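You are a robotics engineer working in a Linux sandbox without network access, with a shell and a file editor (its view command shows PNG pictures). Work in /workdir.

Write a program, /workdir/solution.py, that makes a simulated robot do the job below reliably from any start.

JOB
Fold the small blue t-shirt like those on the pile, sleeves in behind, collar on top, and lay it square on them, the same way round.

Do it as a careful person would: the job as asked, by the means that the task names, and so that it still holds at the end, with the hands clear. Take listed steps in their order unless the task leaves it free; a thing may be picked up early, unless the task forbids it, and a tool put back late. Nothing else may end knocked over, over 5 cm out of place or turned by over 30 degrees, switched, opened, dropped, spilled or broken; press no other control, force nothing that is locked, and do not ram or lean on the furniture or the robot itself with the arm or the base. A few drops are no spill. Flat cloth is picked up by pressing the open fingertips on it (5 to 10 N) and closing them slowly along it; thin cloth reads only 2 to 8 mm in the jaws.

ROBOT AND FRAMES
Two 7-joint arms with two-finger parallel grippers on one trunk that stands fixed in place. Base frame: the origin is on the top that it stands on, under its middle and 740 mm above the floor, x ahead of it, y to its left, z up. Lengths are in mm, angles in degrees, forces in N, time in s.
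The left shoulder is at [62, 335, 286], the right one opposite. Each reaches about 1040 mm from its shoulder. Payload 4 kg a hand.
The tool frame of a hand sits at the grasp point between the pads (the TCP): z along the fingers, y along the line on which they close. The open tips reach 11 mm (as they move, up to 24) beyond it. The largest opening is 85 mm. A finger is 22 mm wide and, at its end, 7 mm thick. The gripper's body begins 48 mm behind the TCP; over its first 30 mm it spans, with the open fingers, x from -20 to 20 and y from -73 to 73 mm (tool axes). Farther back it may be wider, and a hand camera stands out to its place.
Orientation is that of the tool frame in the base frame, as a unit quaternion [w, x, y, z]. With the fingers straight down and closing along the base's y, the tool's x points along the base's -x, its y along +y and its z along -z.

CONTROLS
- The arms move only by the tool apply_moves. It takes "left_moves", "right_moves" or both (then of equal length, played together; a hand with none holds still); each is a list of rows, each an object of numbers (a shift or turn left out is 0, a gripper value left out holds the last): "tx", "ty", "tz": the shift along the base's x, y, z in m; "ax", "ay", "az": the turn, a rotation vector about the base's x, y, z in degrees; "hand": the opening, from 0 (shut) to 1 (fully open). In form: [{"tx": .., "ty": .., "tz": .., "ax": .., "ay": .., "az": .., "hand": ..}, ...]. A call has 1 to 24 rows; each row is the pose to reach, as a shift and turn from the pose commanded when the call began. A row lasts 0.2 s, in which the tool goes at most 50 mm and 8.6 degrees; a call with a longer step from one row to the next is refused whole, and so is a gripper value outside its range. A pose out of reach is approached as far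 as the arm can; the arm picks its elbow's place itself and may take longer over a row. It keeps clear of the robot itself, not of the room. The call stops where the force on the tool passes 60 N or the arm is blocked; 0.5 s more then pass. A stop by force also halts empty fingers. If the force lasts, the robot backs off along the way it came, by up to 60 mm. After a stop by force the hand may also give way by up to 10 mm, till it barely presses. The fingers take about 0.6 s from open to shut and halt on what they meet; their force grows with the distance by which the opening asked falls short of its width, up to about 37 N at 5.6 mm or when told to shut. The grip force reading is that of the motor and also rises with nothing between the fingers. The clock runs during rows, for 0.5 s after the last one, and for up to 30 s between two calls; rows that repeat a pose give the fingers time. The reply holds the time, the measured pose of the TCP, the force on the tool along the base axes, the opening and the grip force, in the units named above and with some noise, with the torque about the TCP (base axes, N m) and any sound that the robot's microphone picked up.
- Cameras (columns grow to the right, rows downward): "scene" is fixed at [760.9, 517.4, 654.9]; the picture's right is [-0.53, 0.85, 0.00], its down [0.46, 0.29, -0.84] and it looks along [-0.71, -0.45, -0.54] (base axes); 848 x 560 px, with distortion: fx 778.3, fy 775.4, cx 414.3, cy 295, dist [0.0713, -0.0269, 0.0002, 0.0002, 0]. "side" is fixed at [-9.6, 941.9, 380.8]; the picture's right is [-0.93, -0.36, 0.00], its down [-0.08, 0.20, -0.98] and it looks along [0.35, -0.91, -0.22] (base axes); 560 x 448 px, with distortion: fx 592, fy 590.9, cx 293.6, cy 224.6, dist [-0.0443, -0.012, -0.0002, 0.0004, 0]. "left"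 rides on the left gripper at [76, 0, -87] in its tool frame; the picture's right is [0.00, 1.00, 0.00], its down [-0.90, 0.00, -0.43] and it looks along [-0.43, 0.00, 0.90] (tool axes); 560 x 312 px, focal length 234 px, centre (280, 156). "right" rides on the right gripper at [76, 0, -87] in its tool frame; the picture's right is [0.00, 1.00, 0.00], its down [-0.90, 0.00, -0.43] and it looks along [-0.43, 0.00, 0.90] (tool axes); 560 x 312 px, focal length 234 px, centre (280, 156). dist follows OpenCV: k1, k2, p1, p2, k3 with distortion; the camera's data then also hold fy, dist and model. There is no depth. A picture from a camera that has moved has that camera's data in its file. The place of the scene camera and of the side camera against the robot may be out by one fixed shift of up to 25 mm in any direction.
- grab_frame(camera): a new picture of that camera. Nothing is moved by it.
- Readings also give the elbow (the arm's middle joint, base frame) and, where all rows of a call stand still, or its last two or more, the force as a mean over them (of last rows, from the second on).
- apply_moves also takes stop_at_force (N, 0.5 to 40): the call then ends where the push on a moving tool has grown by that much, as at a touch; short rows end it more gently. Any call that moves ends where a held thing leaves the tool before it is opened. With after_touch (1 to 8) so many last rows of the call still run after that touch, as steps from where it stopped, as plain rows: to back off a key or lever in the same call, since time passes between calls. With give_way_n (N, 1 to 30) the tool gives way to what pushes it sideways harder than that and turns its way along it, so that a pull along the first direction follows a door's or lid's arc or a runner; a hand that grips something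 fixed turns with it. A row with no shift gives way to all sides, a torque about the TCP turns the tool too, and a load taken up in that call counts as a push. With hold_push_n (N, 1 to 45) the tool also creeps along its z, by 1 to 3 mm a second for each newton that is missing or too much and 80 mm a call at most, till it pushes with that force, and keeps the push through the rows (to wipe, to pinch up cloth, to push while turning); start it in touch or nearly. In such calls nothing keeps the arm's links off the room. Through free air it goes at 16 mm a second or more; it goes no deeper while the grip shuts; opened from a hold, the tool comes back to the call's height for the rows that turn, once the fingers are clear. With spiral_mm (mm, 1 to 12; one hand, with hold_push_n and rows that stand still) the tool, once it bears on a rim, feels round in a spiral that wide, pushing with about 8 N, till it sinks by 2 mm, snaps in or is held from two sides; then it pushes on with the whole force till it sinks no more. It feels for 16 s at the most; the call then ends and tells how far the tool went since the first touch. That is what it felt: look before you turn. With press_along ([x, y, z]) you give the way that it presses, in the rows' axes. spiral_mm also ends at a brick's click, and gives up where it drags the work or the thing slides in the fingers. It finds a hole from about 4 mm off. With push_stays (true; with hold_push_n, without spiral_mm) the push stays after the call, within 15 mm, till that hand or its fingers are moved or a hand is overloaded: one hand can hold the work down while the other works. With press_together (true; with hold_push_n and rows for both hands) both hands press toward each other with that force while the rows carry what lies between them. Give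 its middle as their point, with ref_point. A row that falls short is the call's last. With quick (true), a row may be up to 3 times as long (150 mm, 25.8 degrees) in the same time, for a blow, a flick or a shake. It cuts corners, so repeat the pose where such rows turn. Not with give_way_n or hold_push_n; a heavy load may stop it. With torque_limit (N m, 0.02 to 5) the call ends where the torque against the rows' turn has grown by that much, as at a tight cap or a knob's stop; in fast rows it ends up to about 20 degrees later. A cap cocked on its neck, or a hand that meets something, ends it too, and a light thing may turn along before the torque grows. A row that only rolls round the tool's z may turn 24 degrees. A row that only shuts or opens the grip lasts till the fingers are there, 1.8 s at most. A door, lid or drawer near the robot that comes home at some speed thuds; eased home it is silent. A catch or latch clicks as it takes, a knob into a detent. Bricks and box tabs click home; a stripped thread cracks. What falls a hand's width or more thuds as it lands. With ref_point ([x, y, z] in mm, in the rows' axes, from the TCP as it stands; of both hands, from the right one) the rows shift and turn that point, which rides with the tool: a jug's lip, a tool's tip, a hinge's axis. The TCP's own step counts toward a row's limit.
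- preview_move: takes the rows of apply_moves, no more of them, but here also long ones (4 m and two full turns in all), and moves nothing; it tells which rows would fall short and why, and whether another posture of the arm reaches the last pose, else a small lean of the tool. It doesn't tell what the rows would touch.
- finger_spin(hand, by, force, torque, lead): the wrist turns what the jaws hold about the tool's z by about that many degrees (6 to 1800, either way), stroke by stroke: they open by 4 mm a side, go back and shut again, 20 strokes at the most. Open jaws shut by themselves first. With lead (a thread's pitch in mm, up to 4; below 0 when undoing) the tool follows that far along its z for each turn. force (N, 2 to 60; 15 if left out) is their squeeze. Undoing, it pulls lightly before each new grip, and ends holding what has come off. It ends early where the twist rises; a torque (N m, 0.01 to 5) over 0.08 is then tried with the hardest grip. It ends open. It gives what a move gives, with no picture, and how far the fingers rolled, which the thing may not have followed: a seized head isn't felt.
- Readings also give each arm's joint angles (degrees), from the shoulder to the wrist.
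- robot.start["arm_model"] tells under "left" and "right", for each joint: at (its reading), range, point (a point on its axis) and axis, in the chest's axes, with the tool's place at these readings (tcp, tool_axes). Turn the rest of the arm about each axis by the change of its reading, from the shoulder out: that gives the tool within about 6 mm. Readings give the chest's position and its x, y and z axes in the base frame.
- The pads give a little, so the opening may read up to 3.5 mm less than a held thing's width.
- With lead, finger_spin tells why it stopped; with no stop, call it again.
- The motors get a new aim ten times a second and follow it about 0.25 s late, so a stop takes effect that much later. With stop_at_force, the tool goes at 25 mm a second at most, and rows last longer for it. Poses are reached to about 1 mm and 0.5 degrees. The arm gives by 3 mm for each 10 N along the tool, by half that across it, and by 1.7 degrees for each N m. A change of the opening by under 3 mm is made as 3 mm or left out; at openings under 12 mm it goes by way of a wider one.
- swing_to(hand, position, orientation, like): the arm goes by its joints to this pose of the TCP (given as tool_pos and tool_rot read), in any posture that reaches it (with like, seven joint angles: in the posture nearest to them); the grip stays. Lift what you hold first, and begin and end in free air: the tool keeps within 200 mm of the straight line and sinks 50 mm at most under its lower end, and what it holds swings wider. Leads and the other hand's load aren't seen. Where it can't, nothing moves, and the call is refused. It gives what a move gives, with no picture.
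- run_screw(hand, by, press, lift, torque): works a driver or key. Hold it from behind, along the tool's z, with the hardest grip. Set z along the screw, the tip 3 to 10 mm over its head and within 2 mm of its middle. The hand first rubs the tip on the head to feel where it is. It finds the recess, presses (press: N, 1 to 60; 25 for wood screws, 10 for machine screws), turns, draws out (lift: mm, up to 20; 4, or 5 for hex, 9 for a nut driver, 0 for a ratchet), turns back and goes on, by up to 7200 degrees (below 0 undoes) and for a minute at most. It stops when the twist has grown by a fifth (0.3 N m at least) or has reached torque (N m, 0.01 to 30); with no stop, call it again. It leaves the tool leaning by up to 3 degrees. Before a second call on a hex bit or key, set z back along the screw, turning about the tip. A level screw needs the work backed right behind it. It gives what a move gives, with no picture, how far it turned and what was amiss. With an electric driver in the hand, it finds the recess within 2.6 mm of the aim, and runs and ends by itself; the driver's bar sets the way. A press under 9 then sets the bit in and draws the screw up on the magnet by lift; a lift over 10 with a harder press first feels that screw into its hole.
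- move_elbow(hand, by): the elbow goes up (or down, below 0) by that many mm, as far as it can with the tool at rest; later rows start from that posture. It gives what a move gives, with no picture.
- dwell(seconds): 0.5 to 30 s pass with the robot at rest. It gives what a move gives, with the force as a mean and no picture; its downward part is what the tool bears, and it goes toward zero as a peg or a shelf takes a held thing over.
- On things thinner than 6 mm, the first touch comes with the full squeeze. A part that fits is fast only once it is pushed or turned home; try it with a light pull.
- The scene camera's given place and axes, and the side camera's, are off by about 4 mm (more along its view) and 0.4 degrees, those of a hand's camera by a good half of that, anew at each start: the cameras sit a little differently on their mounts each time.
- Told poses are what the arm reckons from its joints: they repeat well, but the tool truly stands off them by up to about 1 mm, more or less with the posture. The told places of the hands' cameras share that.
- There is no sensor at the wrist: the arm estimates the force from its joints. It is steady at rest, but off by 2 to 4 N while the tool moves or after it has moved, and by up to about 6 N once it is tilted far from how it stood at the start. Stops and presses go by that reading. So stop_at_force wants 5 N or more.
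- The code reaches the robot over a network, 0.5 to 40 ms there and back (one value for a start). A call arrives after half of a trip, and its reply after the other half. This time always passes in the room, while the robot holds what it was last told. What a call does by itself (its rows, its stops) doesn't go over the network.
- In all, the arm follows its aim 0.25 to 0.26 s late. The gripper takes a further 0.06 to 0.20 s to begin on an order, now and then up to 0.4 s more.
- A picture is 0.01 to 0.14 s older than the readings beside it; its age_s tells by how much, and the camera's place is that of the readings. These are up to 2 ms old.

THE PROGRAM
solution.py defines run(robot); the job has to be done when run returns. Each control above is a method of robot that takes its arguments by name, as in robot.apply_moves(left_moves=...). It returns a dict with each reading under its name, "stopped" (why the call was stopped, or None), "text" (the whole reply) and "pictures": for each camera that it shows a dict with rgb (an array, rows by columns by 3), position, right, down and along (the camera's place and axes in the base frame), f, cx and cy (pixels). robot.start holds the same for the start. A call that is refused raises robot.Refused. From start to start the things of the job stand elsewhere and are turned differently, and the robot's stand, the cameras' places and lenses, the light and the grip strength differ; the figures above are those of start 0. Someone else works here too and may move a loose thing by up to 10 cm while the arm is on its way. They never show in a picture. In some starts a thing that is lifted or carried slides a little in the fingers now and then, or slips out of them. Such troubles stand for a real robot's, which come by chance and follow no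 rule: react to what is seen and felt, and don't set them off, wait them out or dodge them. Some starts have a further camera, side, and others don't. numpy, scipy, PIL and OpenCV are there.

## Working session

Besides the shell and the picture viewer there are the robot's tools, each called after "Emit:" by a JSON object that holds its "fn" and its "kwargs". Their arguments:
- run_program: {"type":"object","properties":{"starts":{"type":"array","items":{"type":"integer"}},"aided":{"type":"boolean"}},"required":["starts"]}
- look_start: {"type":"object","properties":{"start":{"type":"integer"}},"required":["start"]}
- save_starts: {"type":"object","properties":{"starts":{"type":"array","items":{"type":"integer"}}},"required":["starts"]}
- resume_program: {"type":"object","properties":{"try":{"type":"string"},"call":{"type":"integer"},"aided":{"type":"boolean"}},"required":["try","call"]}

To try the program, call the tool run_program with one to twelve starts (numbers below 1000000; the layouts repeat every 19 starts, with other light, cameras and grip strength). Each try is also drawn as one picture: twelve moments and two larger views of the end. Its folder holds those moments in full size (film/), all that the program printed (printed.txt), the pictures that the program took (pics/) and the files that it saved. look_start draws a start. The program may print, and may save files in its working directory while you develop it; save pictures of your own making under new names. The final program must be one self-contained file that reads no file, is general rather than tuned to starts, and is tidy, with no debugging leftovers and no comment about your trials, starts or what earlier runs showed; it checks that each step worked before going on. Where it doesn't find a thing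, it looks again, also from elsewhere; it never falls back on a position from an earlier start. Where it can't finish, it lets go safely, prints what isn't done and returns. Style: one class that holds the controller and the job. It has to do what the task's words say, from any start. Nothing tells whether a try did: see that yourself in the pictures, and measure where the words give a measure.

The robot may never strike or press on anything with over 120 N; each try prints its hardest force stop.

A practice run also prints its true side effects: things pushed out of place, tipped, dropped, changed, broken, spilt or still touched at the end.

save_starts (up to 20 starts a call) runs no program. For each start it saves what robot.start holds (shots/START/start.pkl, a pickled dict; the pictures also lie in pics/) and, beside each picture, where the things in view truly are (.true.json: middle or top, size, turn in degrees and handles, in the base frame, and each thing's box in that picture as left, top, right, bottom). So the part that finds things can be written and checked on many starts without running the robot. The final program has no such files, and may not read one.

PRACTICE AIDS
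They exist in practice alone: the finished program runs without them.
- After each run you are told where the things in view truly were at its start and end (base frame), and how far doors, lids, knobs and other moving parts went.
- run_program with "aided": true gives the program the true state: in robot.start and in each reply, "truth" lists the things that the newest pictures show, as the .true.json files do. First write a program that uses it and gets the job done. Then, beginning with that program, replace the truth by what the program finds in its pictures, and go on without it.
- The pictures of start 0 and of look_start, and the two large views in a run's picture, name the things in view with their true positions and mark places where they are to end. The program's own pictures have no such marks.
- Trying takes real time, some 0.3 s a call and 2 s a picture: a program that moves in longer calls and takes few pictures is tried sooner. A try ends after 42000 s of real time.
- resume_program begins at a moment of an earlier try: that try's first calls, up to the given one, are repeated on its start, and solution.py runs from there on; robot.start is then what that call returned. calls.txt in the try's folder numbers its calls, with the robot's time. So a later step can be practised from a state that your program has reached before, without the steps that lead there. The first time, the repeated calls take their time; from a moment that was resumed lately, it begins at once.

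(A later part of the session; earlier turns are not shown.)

View /workdir/runs/003_start0/film.png

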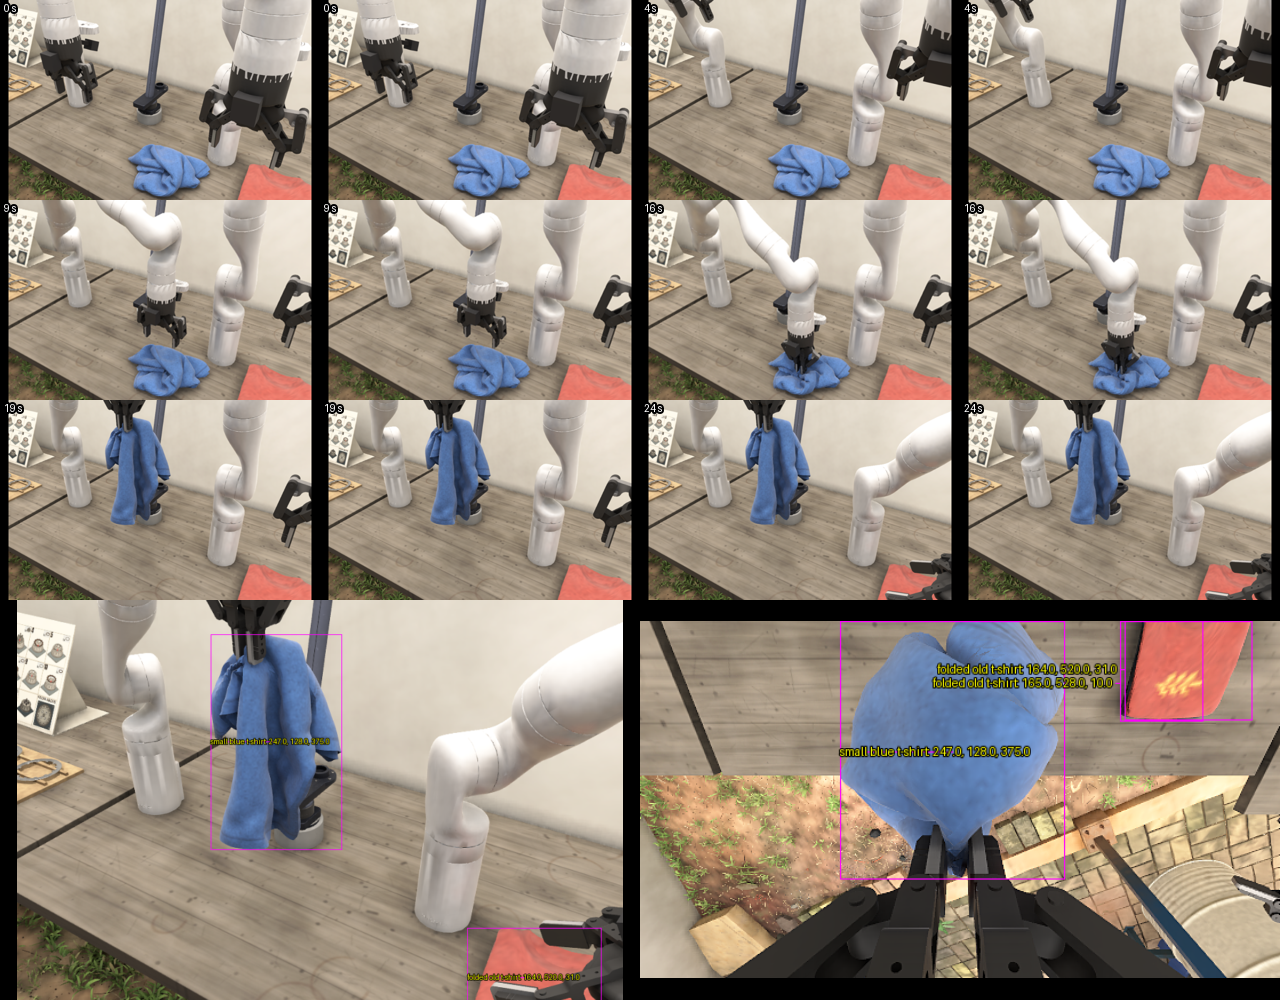

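```bash
cd /workdir; which gcc g++ cc clang tcc rustc go as ld make; python3 -V; pip list 2>/dev/null; lscpu | head -20; cat > dev/mont.py <<'EOF'
import sys,cv2,numpy as np,os
def mont(files,out,cols=2,w=840):
    ims=[]
    for f in files:
        im=cv2.imread(f) if isinstance(f,str) else f
        im=cv2.resize(im,(w,int(im.shape[0]*w/im.shape[1])),interpolation=cv2.INTER_CUBIC if w>im.shape[1] else cv2.INTER_AREA)
        if isinstance(f,str): cv2.putText(im,os.path.basename(f)[:-4],(5,18),0,.55,(0,0,255),2)
        ims.append(im)
    rows=[]
    for r in range(0,len(ims),cols):
        g=ims[r:r+cols]; h=max(i.shape[0] for i in g)
        g=[np.pad(i,((0,h-i.shape[0]),(0,0),(0,0))) for i in g]+[np.zeros((h,w,3),np.uint8)]*(cols-len(g))
        rows.append(np.hstack(g))
    cv2.imwrite(out,np.vstack(rows))
if __name__=='__main__':
    mont(sys.argv[3:],'/workdir/pics/m.png',int(sys.argv[1]),int(sys.argv[2]))
EOF
P=runs/003_start0/pics; python3 dev/mont.py 2 840 $P/002_left.png $P/003_right.png $P/006_left.png $P/007_right.png $P/020_left.png $P/014_right.png
```

```text
Python 3.13.15which: no gcc in (/usr/local/sbin:/usr/local/bin:/usr/sbin:/usr/bin:/sbin:/bin)
which: no g++ in (/usr/local/sbin:/usr/local/bin:/usr/sbin:/usr/bin:/sbin:/bin)
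which: no cc in (/usr/local/sbin:/usr/local/bin:/usr/sbin:/usr/bin:/sbin:/bin)
which: no clang in (/usr/local/sbin:/usr/local/bin:/usr/sbin:/usr/bin:/sbin:/bin)
which: no tcc in (/usr/local/sbin:/usr/local/bin:/usr/sbin:/usr/bin:/sbin:/bin)
which: no rustc in (/usr/local/sbin:/usr/local/bin:/usr/sbin:/usr/bin:/sbin:/bin)
which: no go in (/usr/local/sbin:/usr/local/bin:/usr/sbin:/usr/bin:/sbin:/bin)
which: no as in (/usr/local/sbin:/usr/local/bin:/usr/sbin:/usr/bin:/sbin:/bin)
which: no ld in (/usr/local/sbin:/usr/local/bin:/usr/sbin:/usr/bin:/sbin:/bin)
which: no make in (/usr/local/sbin:/usr/local/bin:/usr/sbin:/usr/bin:/sbin:/bin)
bash: lscpu: command not found
```

View /workdir/pics/m.png

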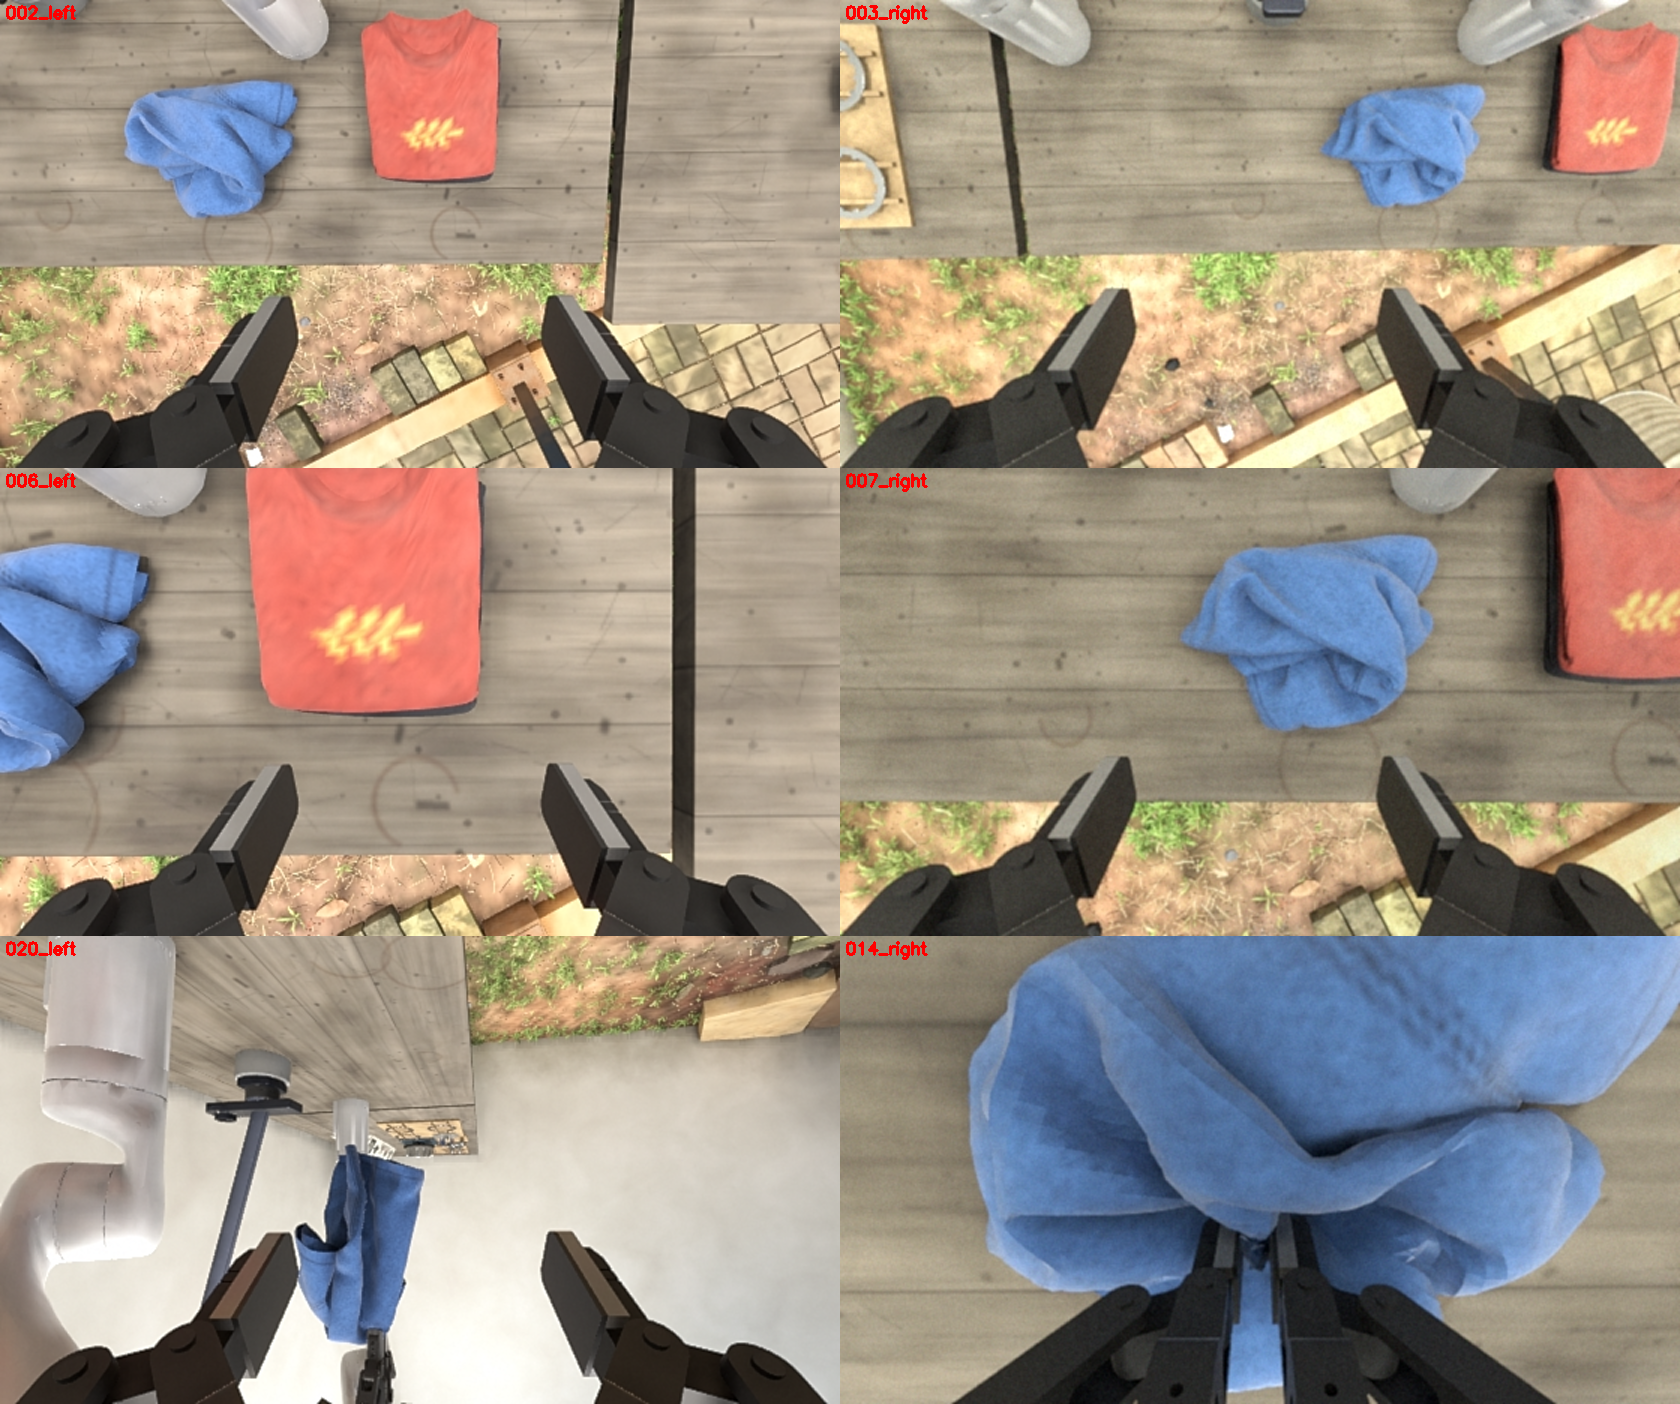

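View /workdir/pics/m.png

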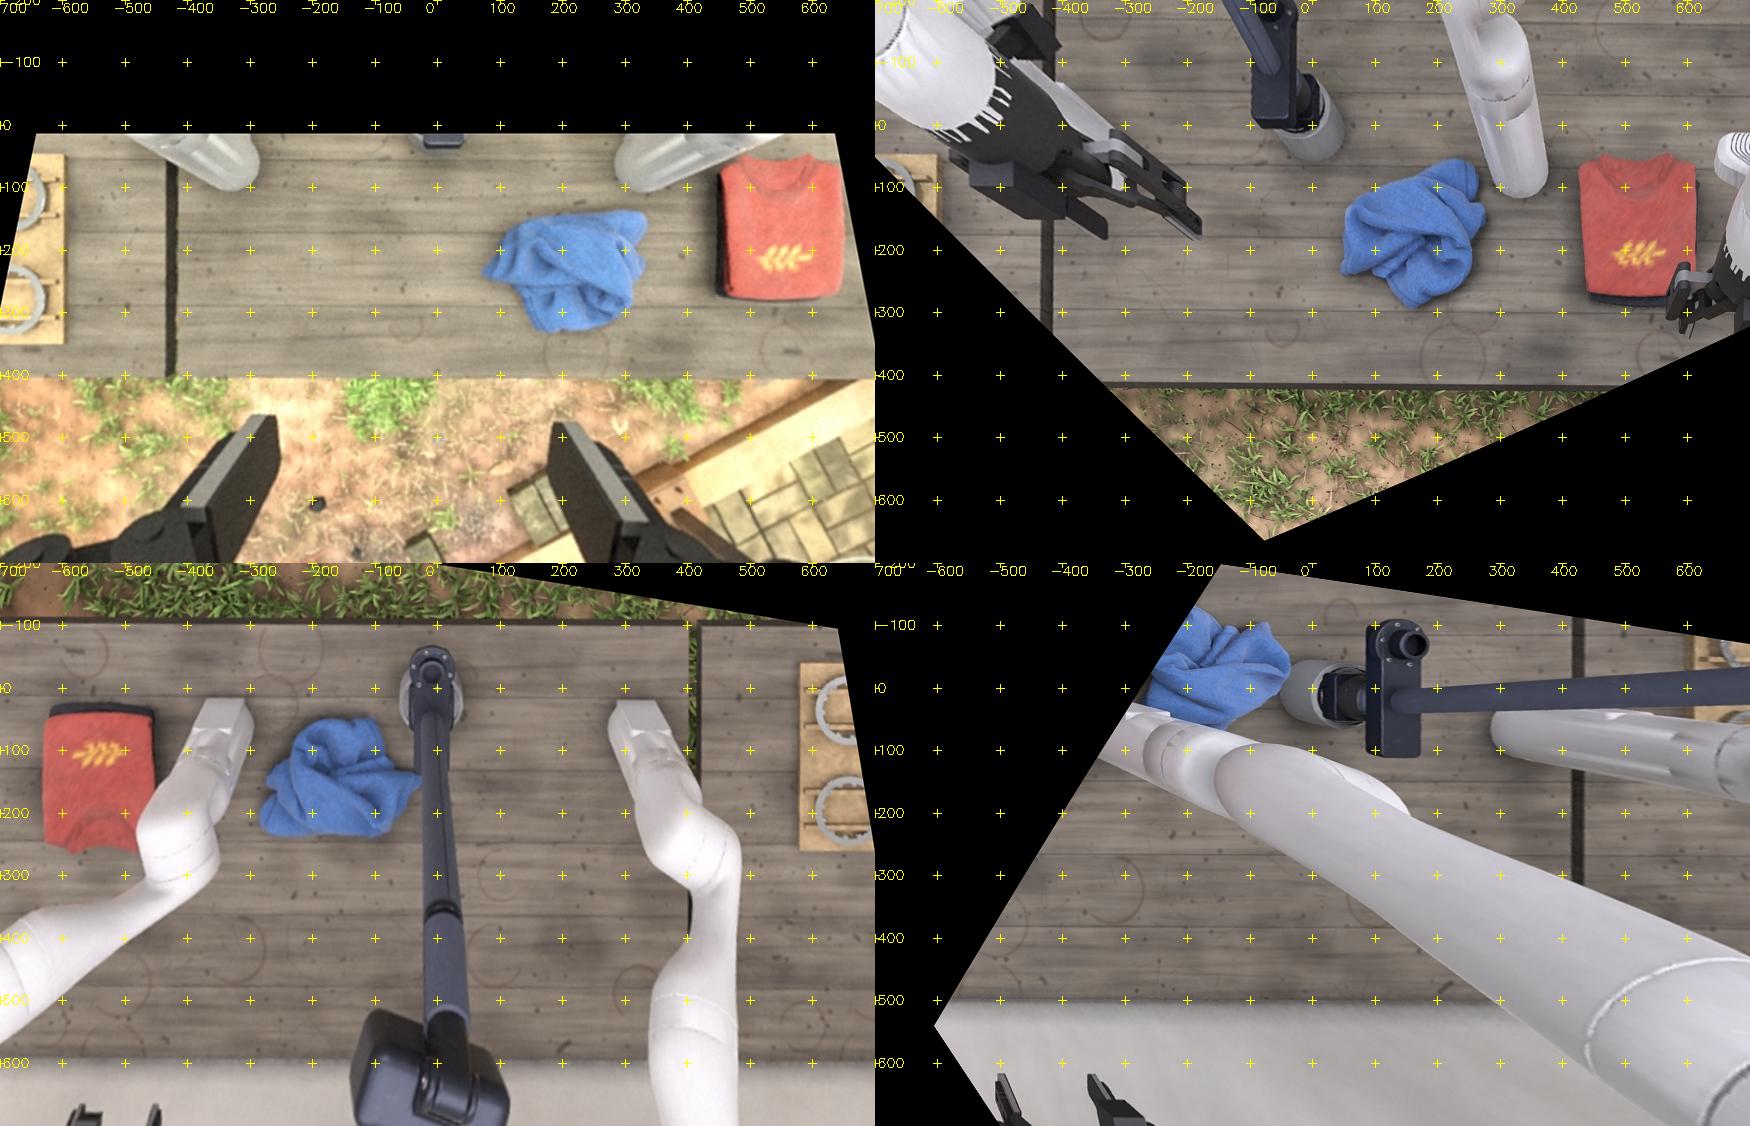

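```bash
cd /workdir; cat > dev/core1.py <<'EOF'
import time
import numpy as np, cv2
from scipy.spatial.transform import Rotation as Rot

SIDE = {'left': 1, 'right': -1}
OTHER = {'left': 'right', 'right': 'left'}
X0, X1, Y0, Y1, RES = -250, 650, -750, 750, 2.0

def unit(a):
    a = np.radians(a); return np.array([np.cos(a), np.sin(a)])
def heading(v): return float(np.degrees(np.arctan2(v[1], v[0])))
def wrap(a): return (a + 180) % 360 - 180
def tip(w): return 24 - 57 + np.sqrt(57 ** 2 - (w / 2 - 6.2) ** 2)

class Core:
    def __init__(self, robot):
        self.robot = robot; self.last = robot.start; self.t0 = time.time(); self.truth = None
        self.foot = {h: np.array([60., 330. * SIDE[h]]) for h in SIDE}
        self.cmd = {h: self.measured(h) for h in SIDE}
        self.width = {h: self.last[h + '_width'] if self.last[h + '_grasp_force'] < 15 else 0 for h in SIDE}
        self.note(robot.start)
    def note(self, r):
        for t in r.get('truth') or []:
            if 'blue' in t['name']: self.truth = t
    def measured(self, h):
        w, x, y, z = self.last[h + '_tool_rot']
        return np.array(self.last[h + '_tool_pos'], float), Rot.from_quat([x, y, z, w])
    def azimuth(self, h, p): return heading(np.asarray(p[:2]) - self.foot[h])
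    def lean(self, h, p, want=0.):
        r = np.linalg.norm(np.asarray(p[:2]) - self.foot[h])
        a = np.radians(np.arange(-45, 91, .5))
        wr, wz = r - 310 * np.sin(a), p[2] + 310 * np.cos(a) - 286
        d = np.hypot(wr, wz)
        fore = np.arctan2(wz, wr) - np.arccos(np.clip((d * d + 314 ** 2 - 421 ** 2) / (2 * d * 314), -1, 1))
        bend = np.degrees(fore - a) + 90
        bad = np.maximum(265 - d, 0) + np.maximum(d - 705, 0) + 4 * np.maximum(abs(bend) - 108, 0) + np.maximum(90 - wr, 0)
        return float(np.degrees(a[np.argmin(bad * 10 + abs(np.degrees(a) - want))]))
    def pose(self, h, p, cam, lean=0., tilt=None, w=None):
        """state vector: x y z cam tiltx tilty width"""
        if tilt is None: tilt = self.lean(h, p, lean) * unit(self.azimuth(h, p))
        az = self.azimuth(h, p)
        return np.r_[p, az + wrap(cam - az), tilt, np.nan if w is None else w]
    @staticmethod
    def rotation(s):
        return Rot.from_rotvec([s[5], -s[4], 0], degrees=True) * Rot.from_euler('xz', [180, s[3]], degrees=True)
    def state(self, h):
        p, R = self.cmd[h]
        z = R.apply([0, 0, 1]); tilt = np.degrees(np.arccos(np.clip(-z[2], -1, 1))) * unit(heading(z))
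        x = (Rot.from_rotvec([tilt[1], -tilt[0], 0], degrees=True).inv() * R).apply([1, 0, 0])
        return self.pose(h, p, heading(x), tilt=tilt, w=self.width[h])
    def go(self, paths, step=45., turn=None, **kw):
        """paths: hand -> list of states (equal length). step: mm per row (number or list)"""
        n = len(next(iter(paths.values())))
        steps = np.broadcast_to(step, n)
        turn = turn or 20.
        at = {h: self.state(h) for h in paths}; rows = {h: [] for h in paths}
        for i in range(n):
            k = 1; goal = {}
            for h in paths:
                g = goal[h] = np.where(np.isnan(paths[h][i]), at[h], paths[h][i]); d = g - at[h]
                k = max(k, np.linalg.norm(d[:3]) / steps[i], np.linalg.norm(d[3:6]) / turn)
            k = int(np.ceil(k - 1e-6))
            for h in paths:
                rows[h] += [np.r_[(at[h] + (goal[h] - at[h]) * j / k)[:6], goal[h][6]] for j in range(1, k + 1)]
            at = goal
        total = len(next(iter(rows.values())))
        for i in range(0, total, 24):
            if not self.play({h: r[i:i + 24] for h, r in rows.items()}, **kw): return False
        return True
    def encode(self, rows):
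        args = {}; quick = False
        for h, rs in rows.items():
            p0, R0 = self.cmd[h]; out = []; pp, Rp, w = p0, R0, self.width[h]
            for s in rs:
                R = self.rotation(s)
                row = dict(zip(('tx', 'ty', 'tz', 'ax', 'ay', 'az'), map(float, np.r_[(s[:3] - p0) / 1000, (R * R0.inv()).as_rotvec(degrees=True)])))
                if s[6] != w: row['hand'] = float(np.clip(s[6] / 85, 0, 1)); w = s[6]
                quick |= bool(np.linalg.norm(s[:3] - pp) > 49.5 or np.degrees((R * Rp.inv()).magnitude()) > 8.5)
                pp, Rp = s[:3], R; out.append(row)
            args[h + '_moves'] = out
        return args, quick
    def play(self, rows, **kw):
        args, quick = self.encode(rows)
        if quick: kw['quick'] = True
        t, c = time.time(), self.last['clock']
        self.last = r = self.robot.apply_moves(**args, **kw)
        ok = not r['stopped']
        print(f"[{r['clock']:.1f}] rows {len(next(iter(rows.values())))} q{int(quick)} sim {r['clock'] - c:.1f} real {time.time() - t:.0f} tot {time.time() - self.t0:.0f}", r['stopped'] or '')
        for h, rs in rows.items():
            self.width[h] = rs[-1][6]
            p, R = self.measured(h); want = rs[-1][:3], self.rotation(rs[-1])
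            off = np.linalg.norm(p - want[0]) > 8 or np.degrees((R * want[1].inv()).magnitude()) > 3
            short = f'{h} hand out of reach' in r['text']
            self.cmd[h] = (p, R) if r['stopped'] or off or short else want
            ok &= not off
            print('    ', h, np.round(rs[-1]), '->', p, 'F', r[h + '_wrist_force'], 'w', r[h + '_width'], 'q', np.round(r[h + '_joint angles']).astype(int).tolist(), 'el', np.round(r[h + '_elbow']))
        for l in r['text'].split('\n'):
            if not l.startswith(('left_', 'right_', 'chest', 'clock', 'stopped')) and 'joints allow' not in l: print('     !', l)
        return ok
    def picture(self, cam):
        r = self.robot.grab_frame(camera=cam); self.note(r)
        return r['pictures'][cam]
    def tell(self):
        t = self.truth
        if t: print('   TRUTH', t['own_corners'], 'neck', t['neck'], 'open', t['lies_open'], 'top', t['top_z'])
    @staticmethod
    def project(c, P):
        d = np.asarray(P, float) - c['position']; z = np.maximum(d @ c['along'], 1e-3)
        return np.stack([c['cx'] + c['f'] * (d @ c['right']) / z, c['cy'] + c['f'] * (d @ c['down']) / z], -1)
    @staticmethod
    def rays(c, uv):
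        uv = np.asarray(uv, float) + .5
        return c['along'] + (uv[..., :1] - c['cx']) / c['f'] * c['right'] + (uv[..., 1:] - c['cy']) / c['f'] * c['down']
    @staticmethod
    def blue(rgb):
        f = cv2.GaussianBlur(rgb.astype(np.float32), (0, 0), .8)
        return ((f[..., 2] - f[..., 0]) / (f[..., 2] + f[..., 0] + 30) > .14).astype(np.uint8)
    def outline(self, c, z=8):
        m = cv2.morphologyEx(self.blue(c['rgb']), cv2.MORPH_OPEN, np.ones((3, 3), np.uint8))
        k = max(cv2.findContours(m, cv2.RETR_EXTERNAL, cv2.CHAIN_APPROX_NONE)[0], key=cv2.contourArea)[:, 0]
        d = self.rays(c, k)
        if z is None: return d
        return (c['position'] + d * ((z - c['position'][2]) / d[:, 2:]))[:, :2]
    def view(self, h, eye, target, cam=None):
        """state with the camera at eye looking at target, fingers below the axis"""
        eye = np.array(eye, float); a = np.array(target, float) - eye; a /= np.linalg.norm(a)
        up = np.r_[unit(self.azimuth(h, eye) if cam is None else cam), 0.] * -a[2] + np.array([0, 0, 1.]) * np.hypot(*a[:2])
        up -= a * (up @ a); up /= np.linalg.norm(up)
        x = .9025 * up - .4307 * a; z = .4307 * up + .9025 * a
        p = eye - 76 * x + 87 * z
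        tilt = np.degrees(np.arccos(-z[2])) * unit(heading(z))
        x0 = Rot.from_rotvec([tilt[1], -tilt[0], 0], degrees=True).inv().apply(x)
        return self.pose(h, p, heading(x0), tilt=tilt, w=85)
    def pinch_path(self, h, xy, cam, w=40, z0=0., press=1.):
        P = lambda z, ww: self.pose(h, np.r_[xy, z], cam, tilt=tilt, w=ww)
        tilt = self.pose(h, np.r_[xy, 22 + z0], cam)[4:6]
        t = np.radians(np.linalg.norm(tilt)); xy = np.asarray(xy) - 22 * np.sin(t) * unit(heading(tilt))
        Z = lambda ww: z0 + tip(ww) * np.cos(t) - press + 11 * abs(np.sin(np.radians(tilt @ unit(cam)))) + (ww / 2 + 4) * abs(np.sin(np.radians(tilt @ unit(cam + 90))))
        return [P(Z(w) + 70, w)], [P(Z(w) + 8, w), P(Z(w), w), P(Z(w), w)] + [P(Z(v), v) for v in np.linspace(w, 0, 5)[1:]] + [P(Z(0), 0)]
EOF
cat dev/core1.py > solution.py; cat >> solution.py <<'EOF'

def hang_length(b, A, c):
    d = b.outline(c, None); p = b.cmd[A][0]
    n = np.r_[p[:2] - c['position'][:2], 0]
    P = c['position'] + d * ((p - c['position']) @ n / (d @ n))[:, None]
    low = P[np.argmin(P[:, 2])]; print('   lowest', np.round(low)); return p[2] - low[2]

def string_out(b, A, L):
    s = SIDE[A]; cam = b.state(A)[3]
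    y1 = min(L - 140, 400); y0 = max(y1 - L - 70, -280)
    b.go({A: [b.pose(A, [250, s * y0, L + 5], cam), b.pose(A, [255, s * (y0 + .4 * (y1 - y0)), L * .72], cam), b.pose(A, [285, s * y1, 60], cam)]}, step=70)

def run(robot):
    b = Core(robot)
    b.go({h: [b.view(h, [260, SIDE[h] * 190, 520], [200, SIDE[h] * 150, 0], -SIDE[h] * 50)] for h in SIDE}, step=120)
    pics = {h: b.picture(h) for h in SIDE}; b.picture('scene'); b.tell()
    o = b.outline(pics['left'], 20); m = cv2.moments(o.astype(np.float32)); c = np.array([m['m10'], m['m01']]) / m['m00']
    print('centre', c)
    A, B = 'right', 'left'
    sideview = lambda h: b.view(h, [340, SIDE[h] * 400, 330], [250, -SIDE[h] * 100, 200], -SIDE[h] * 100)
    b.go({B: [b.pose(B, [340, 480, 300], -90, tilt=[0, -25], w=85)], A: [b.pose(A, [330, -150, 40], 0, w=40)]}, step=120)
    for z in (24, 22, 20):
        b.go({A: [b.pose(A, [330, -150, z], 0, w=40)] * 3})
    b.go({A: [b.pose(A, [330, -150, 22], 0, w=0)] * 3})
    b.go({A: [b.pose(A, [330, -150, 140], 0, w=40)]})
    b.go({B: [b.pose(B, [340, 430, 250], 80, tilt=[-8, -50], w=85)]})
    up, down = b.pinch_path(A, c, 70, 40, z0=22)
    b.go({A: up}, step=120); b.go({A: down})
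    b.go({A: [b.pose(A, np.r_[c, 250], 70), b.pose(A, [250, 50, 520], 70)]}, step=80)
    pic = b.picture(B); b.picture('scene'); b.tell()
    L = hang_length(b, A, pic)
    string_out(b, A, L)
    b.go({A: [np.r_[[np.nan] * 6, 60]] * 2 + [b.pose(A, [330, -300, 250], 0)]}, step=100)
    b.go({B: [b.view(B, [260, 100, 400], [250, 60, 0], -10)], A: [b.pose(A, [340, -430, 250], -80, tilt=[-8, 50], w=85)]}, step=120)
    pic = b.picture(B); b.picture('scene'); b.tell()
    o = b.outline(pic); far = o[np.argmax(np.linalg.norm(o - [285, -(L - 140)], axis=1))]
    near = o[np.linalg.norm(o - far, axis=1) < 45]; inward = heading(near.mean(0) - far)
    print('far', far, inward)
    b.go({B: [b.view(B, np.r_[far + [0, -40], 200], np.r_[far + [0, -41], 0], -10)]}, step=120); b.picture(B)
    xy = far + 14 * unit(inward); az = b.azimuth(B, xy)
    cam = min((inward + 90, inward - 90), key=lambda a: abs(wrap(a - az)))
    up, down = b.pinch_path(B, xy, cam, 40)
    b.go({B: up}, step=120); b.picture(B); b.go({B: down}); b.picture(B)
    b.go({B: [b.pose(B, [250, 60, 250], cam), b.pose(B, [250, -30, 580], -80)]}, step=80)
    pic = b.picture(A); b.picture('scene'); b.picture('side'); b.picture(B); b.tell()
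    L = hang_length(b, B, pic)
    b.go({A: [b.pose(A, [340, -530, 250], -80, tilt=[-8, 50], w=85)]}, step=100); b.picture(A); b.tell()
    string_out(b, B, L)
    b.go({B: [np.r_[[np.nan] * 6, 60]] * 2 + [b.pose(B, [330, 400, 250], -60)]}, step=100)
    b.go({A: [b.view(A, [260, 50, 450], [250, 100, 0], 10)]}, step=120)
    pic = b.picture(A); b.picture('scene'); b.tell()
    b.go({A: [b.view(A, [260, 100, 250], [250, 120, 0], 10)]}, step=120)
    pic = b.picture(A)
EOF
python3 - <<'EOF'
import sys,pickle; sys.path.insert(0,'/workdir')
import solution as S, numpy as np
class R: start=pickle.load(open('/workdir/shots/0/start.pkl','rb'))
b=S.Core(R)
for h in S.SIDE:
    s=b.state(h); print(s, np.degrees((b.rotation(s)*b.cmd[h][1].inv()).magnitude()))
    for v in (b.view(h,[260,S.SIDE[h]*190,520],[200,S.SIDE[h]*150,0],-S.SIDE[h]*50), b.view(h,[260,100,400],[250,60,0],-10), b.pose(h,[340,430*S.SIDE[h],250],80*S.SIDE[h],tilt=[-8,-50*S.SIDE[h]]), b.pose(h,[250,-30*S.SIDE[h],580],-80*S.SIDE[h]),b.pose(h,[250,-280*S.SIDE[h],540],-80*S.SIDE[h])):
        Rr=b.rotation(v); print(np.round(v), np.round(v[:3]+Rr.apply([76,0,-87])), np.round(Rr.apply([-.43,0,.9]),2), b.lean(h,v[:3]))
EOF
```

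```text
[ 4.13800000e+02  4.57100000e+02  3.60900000e+02  1.80114592e+02
  1.14705959e-01 -1.14476777e-01  8.52000000e+01] 4.271669325466975e-12
[228. 206. 410. -49.  10. -24.  85.] [260. 190. 520.] [-0.11 -0.08 -0.99] 0.0
[227.  95. 290.  -9.  24. -10.  85.] [260. 100. 400.] [-0.03 -0.1  -0.99] 0.0
[340. 430. 250.  80.  -8. -50.  nan] [359. 544. 246.] [-0.16 -0.96 -0.24] 0.0
[250. -30. 580. -80.   7. -14.  nan] [251. -81. 684.] [ 0.05  0.19 -0.98] 16.0
[ 250. -280.  540.  -80.    9.  -30.   nan] [ 246. -301.  654.] [ 0.08 -0.09 -0.99] 31.5
[3.75700000e+02 2.98000000e+01 3.11400000e+02 1.80000000e+02
 1.14591521e-01 0.00000000e+00 8.52000000e+01] 2.8577953055529377e-12
[ 228. -206.  410.   49.   10.   24.   85.] [ 260. -190.  520.] [-0.11  0.08 -0.99] 0.0
[227.  95. 290.  -9.  24. -10.  85.] [260. 100. 400.] [-0.03 -0.1  -0.99] 0.0
[ 340. -430.  250.  -80.   -8.   50.   nan] [ 359. -544.  246.] [-0.16  0.96 -0.24] 0.0
[250.  30. 580.  80.   7.  14.  nan] [251.  81. 684.] [ 0.05 -0.19 -0.98] 16.0
[250. 280. 540.  80.   9.  30.  nan] [246. 301. 654.] [ 0.08  0.09 -0.99] 31.5
```

Emit:
{"fn": "run_program", "kwargs": {"starts": [0,8], "aided": true}}

```text
start 0: the program ran to its end; ended at 63 s after 41 calls; force stops 0; side effects: none; picture: runs/004_start0/film.png
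truly, at the start (base frame, mm): small blue t-shirt middle [222.0, 213.0, 26.0], its own corners (two of the hem, then the upper outer ends) [[206.0, 223.0, 1.0], [229.0, 160.0, 1.0], [244.0, 121.0, 5.0], [170.0, 297.0, 1.0]], the middle of its top edge [202.0, 100.0, 1.0], 24% lying open; folded old t-shirt middle [164.0, 520.0, 31.0], turned 91.0 degrees; folded old t-shirt middle [165.0, 528.0, 10.0], turned 89.0 degrees
truly, at the end (base frame, mm): small blue t-shirt middle [249.0, 124.0, 15.0], its own corners (two of the hem, then the upper outer ends) [[292.0, 383.0, 11.0], [315.0, 189.0, 2.0], [298.0, -86.0, 6.0], [239.0, 163.0, 1.0]], the middle of its top edge [223.0, -38.0, 26.0], 35% lying open; folded old t-shirt middle [164.0, 520.0, 31.0], turned 91.0 degrees; folded old t-shirt middle [165.0, 528.0, 10.0], turned 89.0 degrees
0, 63.0, 1.0], [205.0, 80.0, 8.0]] neck [271.0, -31.0, 2.0] open 0.27 top 56.0
far [257.54868813 142.51769757] -83.28454581687211
[42.4] rows 2 q1 sim 3.2 real 7 tot 646 
     left [227. 107.  89. -10.  25.  -5.  85.] -> [226.9 104.  140.5] F [0.6, 0.2, -0.3] w 85.2 q [51, 10, -31, 145, 64, 32, -130] el [110. 278. 700.]
     ! left hand out of reach, approached as far as the arm can: row 2 (row 2: joint 4 at its end (1 is at the shoulder); short by 52.0 mm and 1.0 degrees)
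[43.7] rows 2 q1 sim 1.3 real 3 tot 649 
     left [259. 129.  91.   7.   0.   0.  40.] -> [259.7 128.7  91.6] F [-0.1, -0.6, -1.4] w 39.6 q [10, 27, -45, 132, 36, 33, -90] el [247. 303. 662.]
[47.3] rows 9 q0 sim 3.6 real 68 tot 718 
     left [259. 129.  23.   7.   0.   0.   0.] -> [260.9 124.4  30. ] F [-1.9, -4.3, 19.7] w 3.6 q [25, 34, -27, 136, 53, 18, -105] el [276. 237. 635.]
[50.3] rows 8 q1 sim 3.0 real 57 tot 777 
     left [250. -30. 580. -80.   7. -14.   0.] -> [248.8 -25.9 573. ] F [-1.8, 0.7, -0.1] w 3.2 q [19, 17, -75, 50, 26, 110, 1] el [172. 303. 691.]
   TRUTH [[253.0, -12.0, 552.0], [340.0, -63.0, 296.0], [245.0, -1.0, 66.0], [263.0, 22.0, 247.0]] neck [259.0, -105.0, 142.0] open 0.1 top 564.0
   lowest [237. -28.  77.]
[51.4] rows 1 q1 sim 1.1 real 16 tot 800 
     right [ 340. -530.  250.  -80.   -8.   50.   85.] -> [ 340.4 -528.9  250.3] F [0.9, 3.2, -0.6] w 85.2 q [-34, 43, 36, 82, -32, 114, -5] el [ 299. -497.  589.]
   TRUTH [[252.0, -12.0, 553.0], [340.0, -50.0, 295.0], [247.0, 15.0, 68.0], [262.0, 31.0, 248.0]] neck [260.0, -91.0, 140.0] open 0.1 top 565.0
[55.3] rows 14 q1 sim 3.9 real 78 tot 879 
     left [285. 356.  60. -80.  -5.  -1.   0.] -> [284.4 356.1  60.1] F [-0.1, -0.9, -1.0] w 3.2 q [-53, 46, -69, 139, 62, 48, 16] el [231. 576. 581.]
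[57.3] rows 5 q1 sim 2.0 real 17 tot 896 
     left [330. 400. 250. -60.   0.   0.  60.] -> [329.2 400.3 249.7] F [0.1, 1.0, -0.3] w 60.0 q [-85, 32, -101, 116, 33, 74, 32] el [ 67. 549. 645.]
[62.1] rows 6 q1 sim 4.8 real 10 tot 906 
     right [227.  56. 339.   9.  24.  11.  85.] -> [227.2  56.5 339.2] F [0.6, 2.0, 0.0] w 85.2 q [-36, -17, -98, 100, 0, 57, -56] el [ -50. -265.  687.]
   TRUTH [[292.0, 383.0, 11.0], [315.0, 189.0, 2.0], [298.0, -86.0, 6.0], [239.0, 163.0, 1.0]] neck [223.0, -38.0, 26.0] open 0.35 top 41.0
[63.2] rows 2 q1 sim 1.1 real 2 tot 910 
     right [225. 103. 140.   9.  23.   9.  85.] -> [225.6 102.3 140.4] F [0.7, 1.0, 2.5] w 85.2 q [-62, -37, -125, 112, -20, 30, -47] el [ -74. -111.  619.]

start 8: the program ran to its end; ended at 62 s after 41 calls; force stops 0; side effects: none; picture: runs/004_start8/film.png
truly, at the start (base frame, mm): small blue t-shirt middle [259.0, 125.0, 26.0], its own corners (two of the hem, then the upper outer ends) [[241.0, 130.0, 1.0], [281.0, 76.0, 1.0], [306.0, 43.0, 5.0], [186.0, 191.0, 1.0]], the middle of its top edge [272.0, 11.0, 1.0], 24% lying open; folded old t-shirt middle [164.0, 520.0, 31.0], turned 91.0 degrees; folded old t-shirt middle [165.0, 528.0, 10.0], turned 89.0 degrees
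truly, at the end (base frame, mm): small blue t-shirt middle [257.0, 136.0, 13.0], its own corners (two of the hem, then the upper outer ends) [[315.0, 377.0, 2.0], [180.0, 207.0, 2.0], [212.0, -76.0, 9.0], [317.0, 89.0, 18.0]], the middle of its top edge [234.0, -20.0, 2.0], 33% lying open; folded old t-shirt middle [164.0, 520.0, 31.0], turned 91.0 degrees; folded old t-shirt middle [165.0, 528.0, 10.0], turned 89.0 degrees
4, -60, 62, 9] el [ 28.   8. 555.]
     ! hardest press of base, trunk or arm so far: 32 N
     ! stops so far: 1
[44.5] rows 9 q0 sim 4.1 real 92 tot 644 
     left [271. 135.  23.  19.   0.   0.   0.] -> [272.8 133.3  31. ] F [0.4, -3.1, 24.3] w 3.1 q [91, 56, 77, 138, -75, 58, 20] el [ 65. -23. 515.]
     ! hardest press of base, trunk or arm so far: 32 N
     ! stops so far: 1
[47.4] rows 9 q1 sim 2.9 real 63 tot 710 
     left [250. -30. 580. -80.   7. -14.   0.] -> [248.8 -28.7 570.6] F [1.2, -1.5, -1.5] w 2.4 q [117, 14, 83, 53, -21, 108, 34] el [ 22. 232. 693.]
     ! hardest press of base, trunk or arm so far: 32 N
     ! stops so far: 1
   TRUTH [[256.0, -26.0, 543.0], [208.0, 10.0, 386.0], [199.0, -87.0, 116.0], [250.0, -80.0, 243.0]] neck [268.0, 11.0, 136.0] open 0.11 top 556.0
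   lowest [183. -46.  96.]
[48.5] rows 2 q1 sim 1.1 real 17 tot 735 
     right [ 340. -530.  250.  -80.   -8.   50.   85.] -> [ 339.1 -529.2  250. ] F [-0.5, 2.3, -0.5] w 85.3 q [-33, 43, 37, 82, -32, 114, -4] el [ 300. -495.  589.]
     ! hardest press of base, trunk or arm so far: 32 N
     ! stops so far: 1
   TRUTH [[257.0, -26.0, 544.0], [191.0, -17.0, 385.0], [246.0, -111.0, 119.0], [282.0, -64.0, 240.0]] neck [225.0, 13.0, 137.0] open 0.11 top 556.0
[52.9] rows 14 q1 sim 4.4 real 82 tot 819 
     left [285. 334.  60. -80.  -5.  -0.   0.] -> [285.  334.3  61. ] F [-0.4, -3.1, 0.0] w 2.4 q [36, 30, 50, 142, -46, 31, 133] el [237. 213. 649.]
     ! hardest press of base, trunk or arm so far: 32 N
     ! stops so far: 1
[55.5] rows 5 q1 sim 2.6 real 35 tot 854 
     left [330. 400. 250. -60.   0.   0.  60.] -> [329.7 399.9 251.5] F [0.1, -1.6, 1.2] w 59.8 q [78, 11, 107, 119, -12, 64, 94] el [ 91. 248. 698.]
     ! hardest press of base, trunk or arm so far: 32 N
     ! stops so far: 1
[60.7] rows 6 q1 sim 5.2 real 11 tot 864 
     right [227.  56. 339.   9.  24.  11.  85.] -> [226.6  56.4 339.4] F [-0.3, -0.9, 0.9] w 85.3 q [-37, -16, -100, 100, 2, 57, -59] el [ -45. -267.  689.]
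     ! hardest press of base, trunk or arm so far: 32 N
     ! stops so far: 1
   TRUTH [[315.0, 377.0, 2.0], [180.0, 207.0, 2.0], [212.0, -76.0, 9.0], [317.0, 89.0, 18.0]] neck [234.0, -20.0, 2.0] open 0.33 top 52.0
[61.9] rows 2 q1 sim 1.2 real 3 tot 871 
     right [225. 103. 140.   9.  23.   9.  85.] -> [224.4 102.4 140.7] F [0.5, 0.6, 0.9] w 85.3 q [-63, -36, -126, 112, -19, 30, -49] el [ -70. -112.  621.]
     ! hardest press of base, trunk or arm so far: 32 N
     ! stops so far: 1
```

```bash
cd /workdir; ls runs; cat runs/*_start8/printed.txt | cut -c1-220
```

```text
002_start1
003_start0
004_start0
004_start8
[3.8] rows 12 q1 sim 3.8 real 11 tot 11 
     left [228. 206. 410. -49.  10. -24.  85.] -> [227.2 205.4 410.1] F [3.1, -2.9, 2.1] w 85.3 q [31, -30, 12, 113, -13, 79, 30] el [-116.  442.  651.]
     right [ 228. -206.  410.   49.   10.   24.   85.] -> [ 227.3 -206.2  410.6] F [-0.6, 0.4, -0.3] w 85.3 q [31, -30, 12, 113, -13, 79, 31] el [-117. -441.  651.]
   TRUTH [[241.0, 130.0, 1.0], [281.0, 76.0, 1.0], [306.0, 43.0, 5.0], [186.0, 191.0, 1.0]] neck [272.0, 11.0, 1.0] open 0.24 top 73.0
centre [264.22062143 125.64252681]
[6.7] rows 4 q1 sim 2.9 real 8 tot 22 
     left [340. 480. 300. -90.   0. -25.  85.] -> [340.2 479.4 300.5] F [1.4, -1.8, 0.5] w 85.3 q [80, -38, 92, 99, 14, 85, 98] el [ 29. 585. 619.]
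     right [ 330. -150.   40.    0.    0.    0.   40.] -> [ 329.7 -150.2   40.2] F [0.7, 1.4, 2.1] w 40.5 q [39, 31, 7, 129, -10, 20, -23] el [ 234. -197.  645.]
[7.9] rows 3 q0 sim 1.2 real 3 tot 25 
     right [ 330. -150.   24.    0.    0.    0.   40.] -> [ 329.7 -149.9   24.3] F [0.9, 0.3, 1.8] w 40.5 q [38, 34, 6, 130, -11, 17, -22] el [ 248. -190.  635.]
[9.0] rows 3 q0 sim 1.1 real 3 tot 28 
     right [ 330. -150.   22.    0.    0.    0.   40.] -> [ 329.4 -149.9   22.2] F [0.2, 1.6, 2.0] w 40.5 q [38, 34, 6, 130, -11, 17, -22] el [ 250. -189.  634.]
[10.2] rows 3 q0 sim 1.2 real 4 tot 32 
     right [ 330. -150.   20.    0.    0.    0.   40.] -> [ 329.5 -149.9   22.1] F [-2.1, 1.2, 7.7] w 40.8 q [38, 34, 6, 130, -11, 17, -22] el [ 251. -189.  634.]
[11.3] rows 3 q0 sim 1.1 real 4 tot 36 
     right [ 330. -150.   22.    0.    0.    0.    0.] -> [ 330.2 -149.9   23.8] F [-0.9, 0.6, 5.8] w 0.0 q [38, 34, 6, 130, -11, 17, -22] el [ 249. -190.  635.]
[12.4] rows 3 q0 sim 1.1 real 3 tot 39 
     right [ 330. -150.  140.    0.    0.    0.   40.] -> [ 329.9 -150.   140.8] F [0.1, 1.0, 1.2] w 40.1 q [43, 16, 12, 123, -5, 40, -28] el [ 151. -252.  689.]
[16.1] rows 9 q1 sim 3.7 real 10 tot 49 
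     left [340. 430. 250.  80.  -8. -50.  85.] -> [340.2 430.  250.3] F [1.4, -2.5, 2.4] w 85.3 q [112, -34, 152, 99, -16, 91, -36] el [162. 538. 637.]
[18.2] rows 4 q1 sim 2.1 real 7 tot 56 
     right [264. 126. 113.  70.   0.   0.  40.] -> [264.9 124.8 113.4] F [0.6, 0.9, 2.0] w 40.1 q [60, 38, -9, 92, 7, 51, -2] el [ 194. -111.  619.]
[26.6] rows 9 q0 sim 8.4 real 282 tot 338 
     right [264. 126.  45.  70.   0.   0.   0.] -> [264.6 125.2  45.3] F [0.3, 0.2, 3.9] w 6.1 q [60, 44, -8, 95, 9, 42, -3] el [209. -78. 588.]
[28.6] rows 7 q1 sim 2.0 real 51 tot 389 
     right [250.  50. 520.  70.   3.   7.   0.] -> [250.2  50.1 520.1] F [-0.3, 1.7, 1.4] w 5.1 q [56, 14, -11, 51, 3, 107, 4] el [ 121. -248.  694.]
   TRUTH [[256.0, 78.0, 271.0], [256.0, 50.0, 272.0], [257.0, 8.0, 282.0], [194.0, 76.0, 286.0]] neck [282.0, -32.0, 384.0] open 0.16 top 520.0
   lowest [252.  49. 279.]
[32.4] rows 12 q1 sim 3.8 real 94 tot 488 
     right [ 285. -101.   60.   70.    0.    0.    0.] -> [ 285.1 -100.5   60. ] F [0.2, 1.6, 1.4] w 5.1 q [39, 28, -8, 129, 10, 23, 15] el [ 217. -209.  657.]
[34.9] rows 6 q1 sim 2.5 real 47 tot 535 
     right [ 330. -300.  250.   -0.    0.    0.   60.] -> [ 329.8 -298.8  250.2] F [1.1, 1.3, 0.4] w 59.8 q [15, -1, 9, 119, 0, 62, -6] el [  54. -337.  707.]
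[37.4] rows 6 q1 sim 2.5 real 7 tot 542 stopped in row 6 (left hand): the arm was blocked; the commanded pose is now the measured one
     left [227.  95. 290.  -9.  24. -10.  85.] -> [243.9 146.4 282.6] F [2.4, -1.8, 1.2] w 85.3 q [131, 47, 151, 134, -44, 81, 26] el [-130.   86.  572.]
     right [ 340. -430.  250.  -80.   -8.   50.   85.] -> [ 338.9 -410.3  251.4] F [-0.5, 1.7, -1.4] w 85.3 q [-17, 27, 36, 104, -32, 96, -2] el [ 243. -393.  660.]
     ! the left forearm leant on something, up to 37 N
     ! hardest press of base, trunk or arm so far: 32 N
     ! stops so far: 1
   TRUTH [[271.0, 144.0, 2.0], [274.0, 88.0, 1.0], [251.0, 59.0, 3.0], [214.0, 71.0, 6.0]] neck [271.0, -41.0, 6.0] open 0.23 top 64.0
far [266.79684011 147.90386544] -71.00502121510243
[38.5] rows 2 q1 sim 1.1 real 3 tot 547 
     left [236. 113.  89. -10.  25.  -5.  85.] -> [240.9 133.9 201. ] F [1.5, -1.2, 2.5] w 85.3 q [133, 52, 137, 145, -53, 66, 31] el [-155.   74.  541.]
     ! left hand out of reach, approached as far as the arm can: row 1 (row 1: the arm would meet the robot's body; short by 15.0 mm and 2.0 degrees)
     ! the left forearm leant on something, up to 11 N
     ! hardest press of base, trunk or arm so far: 32 N
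     ! stops so far: 1
[40.4] rows 2 q1 sim 1.9 real 4 tot 552 
     left [271. 135.  91.  19.   0.   0.  40.] -> [271.7 134.6  91. ] F [0.9, -1.9, 1.0] w 39.4 q [98, 49, 88, 134, -60, 62, 9] el [ 28.   8. 555.]
     ! hardest press of base, trunk or arm so far: 32 N
     ! stops so far: 1
[44.5] rows 9 q0 sim 4.1 real 92 tot 644 
     left [271. 135.  23.  19.   0.   0.   0.] -> [272.8 133.3  31. ] F [0.4, -3.1, 24.3] w 3.1 q [91, 56, 77, 138, -75, 58, 20] el [ 65. -23. 515.]
     ! hardest press of base, trunk or arm so far: 32 N
     ! stops so far: 1
[47.4] rows 9 q1 sim 2.9 real 63 tot 710 
     left [250. -30. 580. -80.   7. -14.   0.] -> [248.8 -28.7 570.6] F [1.2, -1.5, -1.5] w 2.4 q [117, 14, 83, 53, -21, 108, 34] el [ 22. 232. 693.]
     ! hardest press of base, trunk or arm so far: 32 N
     ! stops so far: 1
   TRUTH [[256.0, -26.0, 543.0], [208.0, 10.0, 386.0], [199.0, -87.0, 116.0], [250.0, -80.0, 243.0]] neck [268.0, 11.0, 136.0] open 0.11 top 556.0
   lowest [183. -46.  96.]
[48.5] rows 2 q1 sim 1.1 real 17 tot 735 
     right [ 340. -530.  250.  -80.   -8.   50.   85.] -> [ 339.1 -529.2  250. ] F [-0.5, 2.3, -0.5] w 85.3 q [-33, 43, 37, 82, -32, 114, -4] el [ 300. -495.  589.]
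     ! hardest press of base, trunk or arm so far: 32 N
     ! stops so far: 1
   TRUTH [[257.0, -26.0, 544.0], [191.0, -17.0, 385.0], [246.0, -111.0, 119.0], [282.0, -64.0, 240.0]] neck [225.0, 13.0, 137.0] open 0.11 top 556.0
[52.9] rows 14 q1 sim 4.4 real 82 tot 819 
     left [285. 334.  60. -80.  -5.  -0.   0.] -> [285.  334.3  61. ] F [-0.4, -3.1, 0.0] w 2.4 q [36, 30, 50, 142, -46, 31, 133] el [237. 213. 649.]
     ! hardest press of base, trunk or arm so far: 32 N
     ! stops so far: 1
[55.5] rows 5 q1 sim 2.6 real 35 tot 854 
     left [330. 400. 250. -60.   0.   0.  60.] -> [329.7 399.9 251.5] F [0.1, -1.6, 1.2] w 59.8 q [78, 11, 107, 119, -12, 64, 94] el [ 91. 248. 698.]
     ! hardest press of base, trunk or arm so far: 32 N
     ! stops so far: 1
[60.7] rows 6 q1 sim 5.2 real 11 tot 864 
     right [227.  56. 339.   9.  24.  11.  85.] -> [226.6  56.4 339.4] F [-0.3, -0.9, 0.9] w 85.3 q [-37, -16, -100, 100, 2, 57, -59] el [ -45. -267.  689.]
     ! hardest press of base, trunk or arm so far: 32 N
     ! stops so far: 1
   TRUTH [[315.0, 377.0, 2.0], [180.0, 207.0, 2.0], [212.0, -76.0, 9.0], [317.0, 89.0, 18.0]] neck [234.0, -20.0, 2.0] open 0.33 top 52.0
[61.9] rows 2 q1 sim 1.2 real 3 tot 871 
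     right [225. 103. 140.   9.  23.   9.  85.] -> [224.4 102.4 140.7] F [0.5, 0.6, 0.9] w 85.3 q [-63, -36, -126, 112, -19, 30, -49] el [ -70. -112.  621.]
     ! hardest press of base, trunk or arm so far: 32 N
     ! stops so far: 1
```

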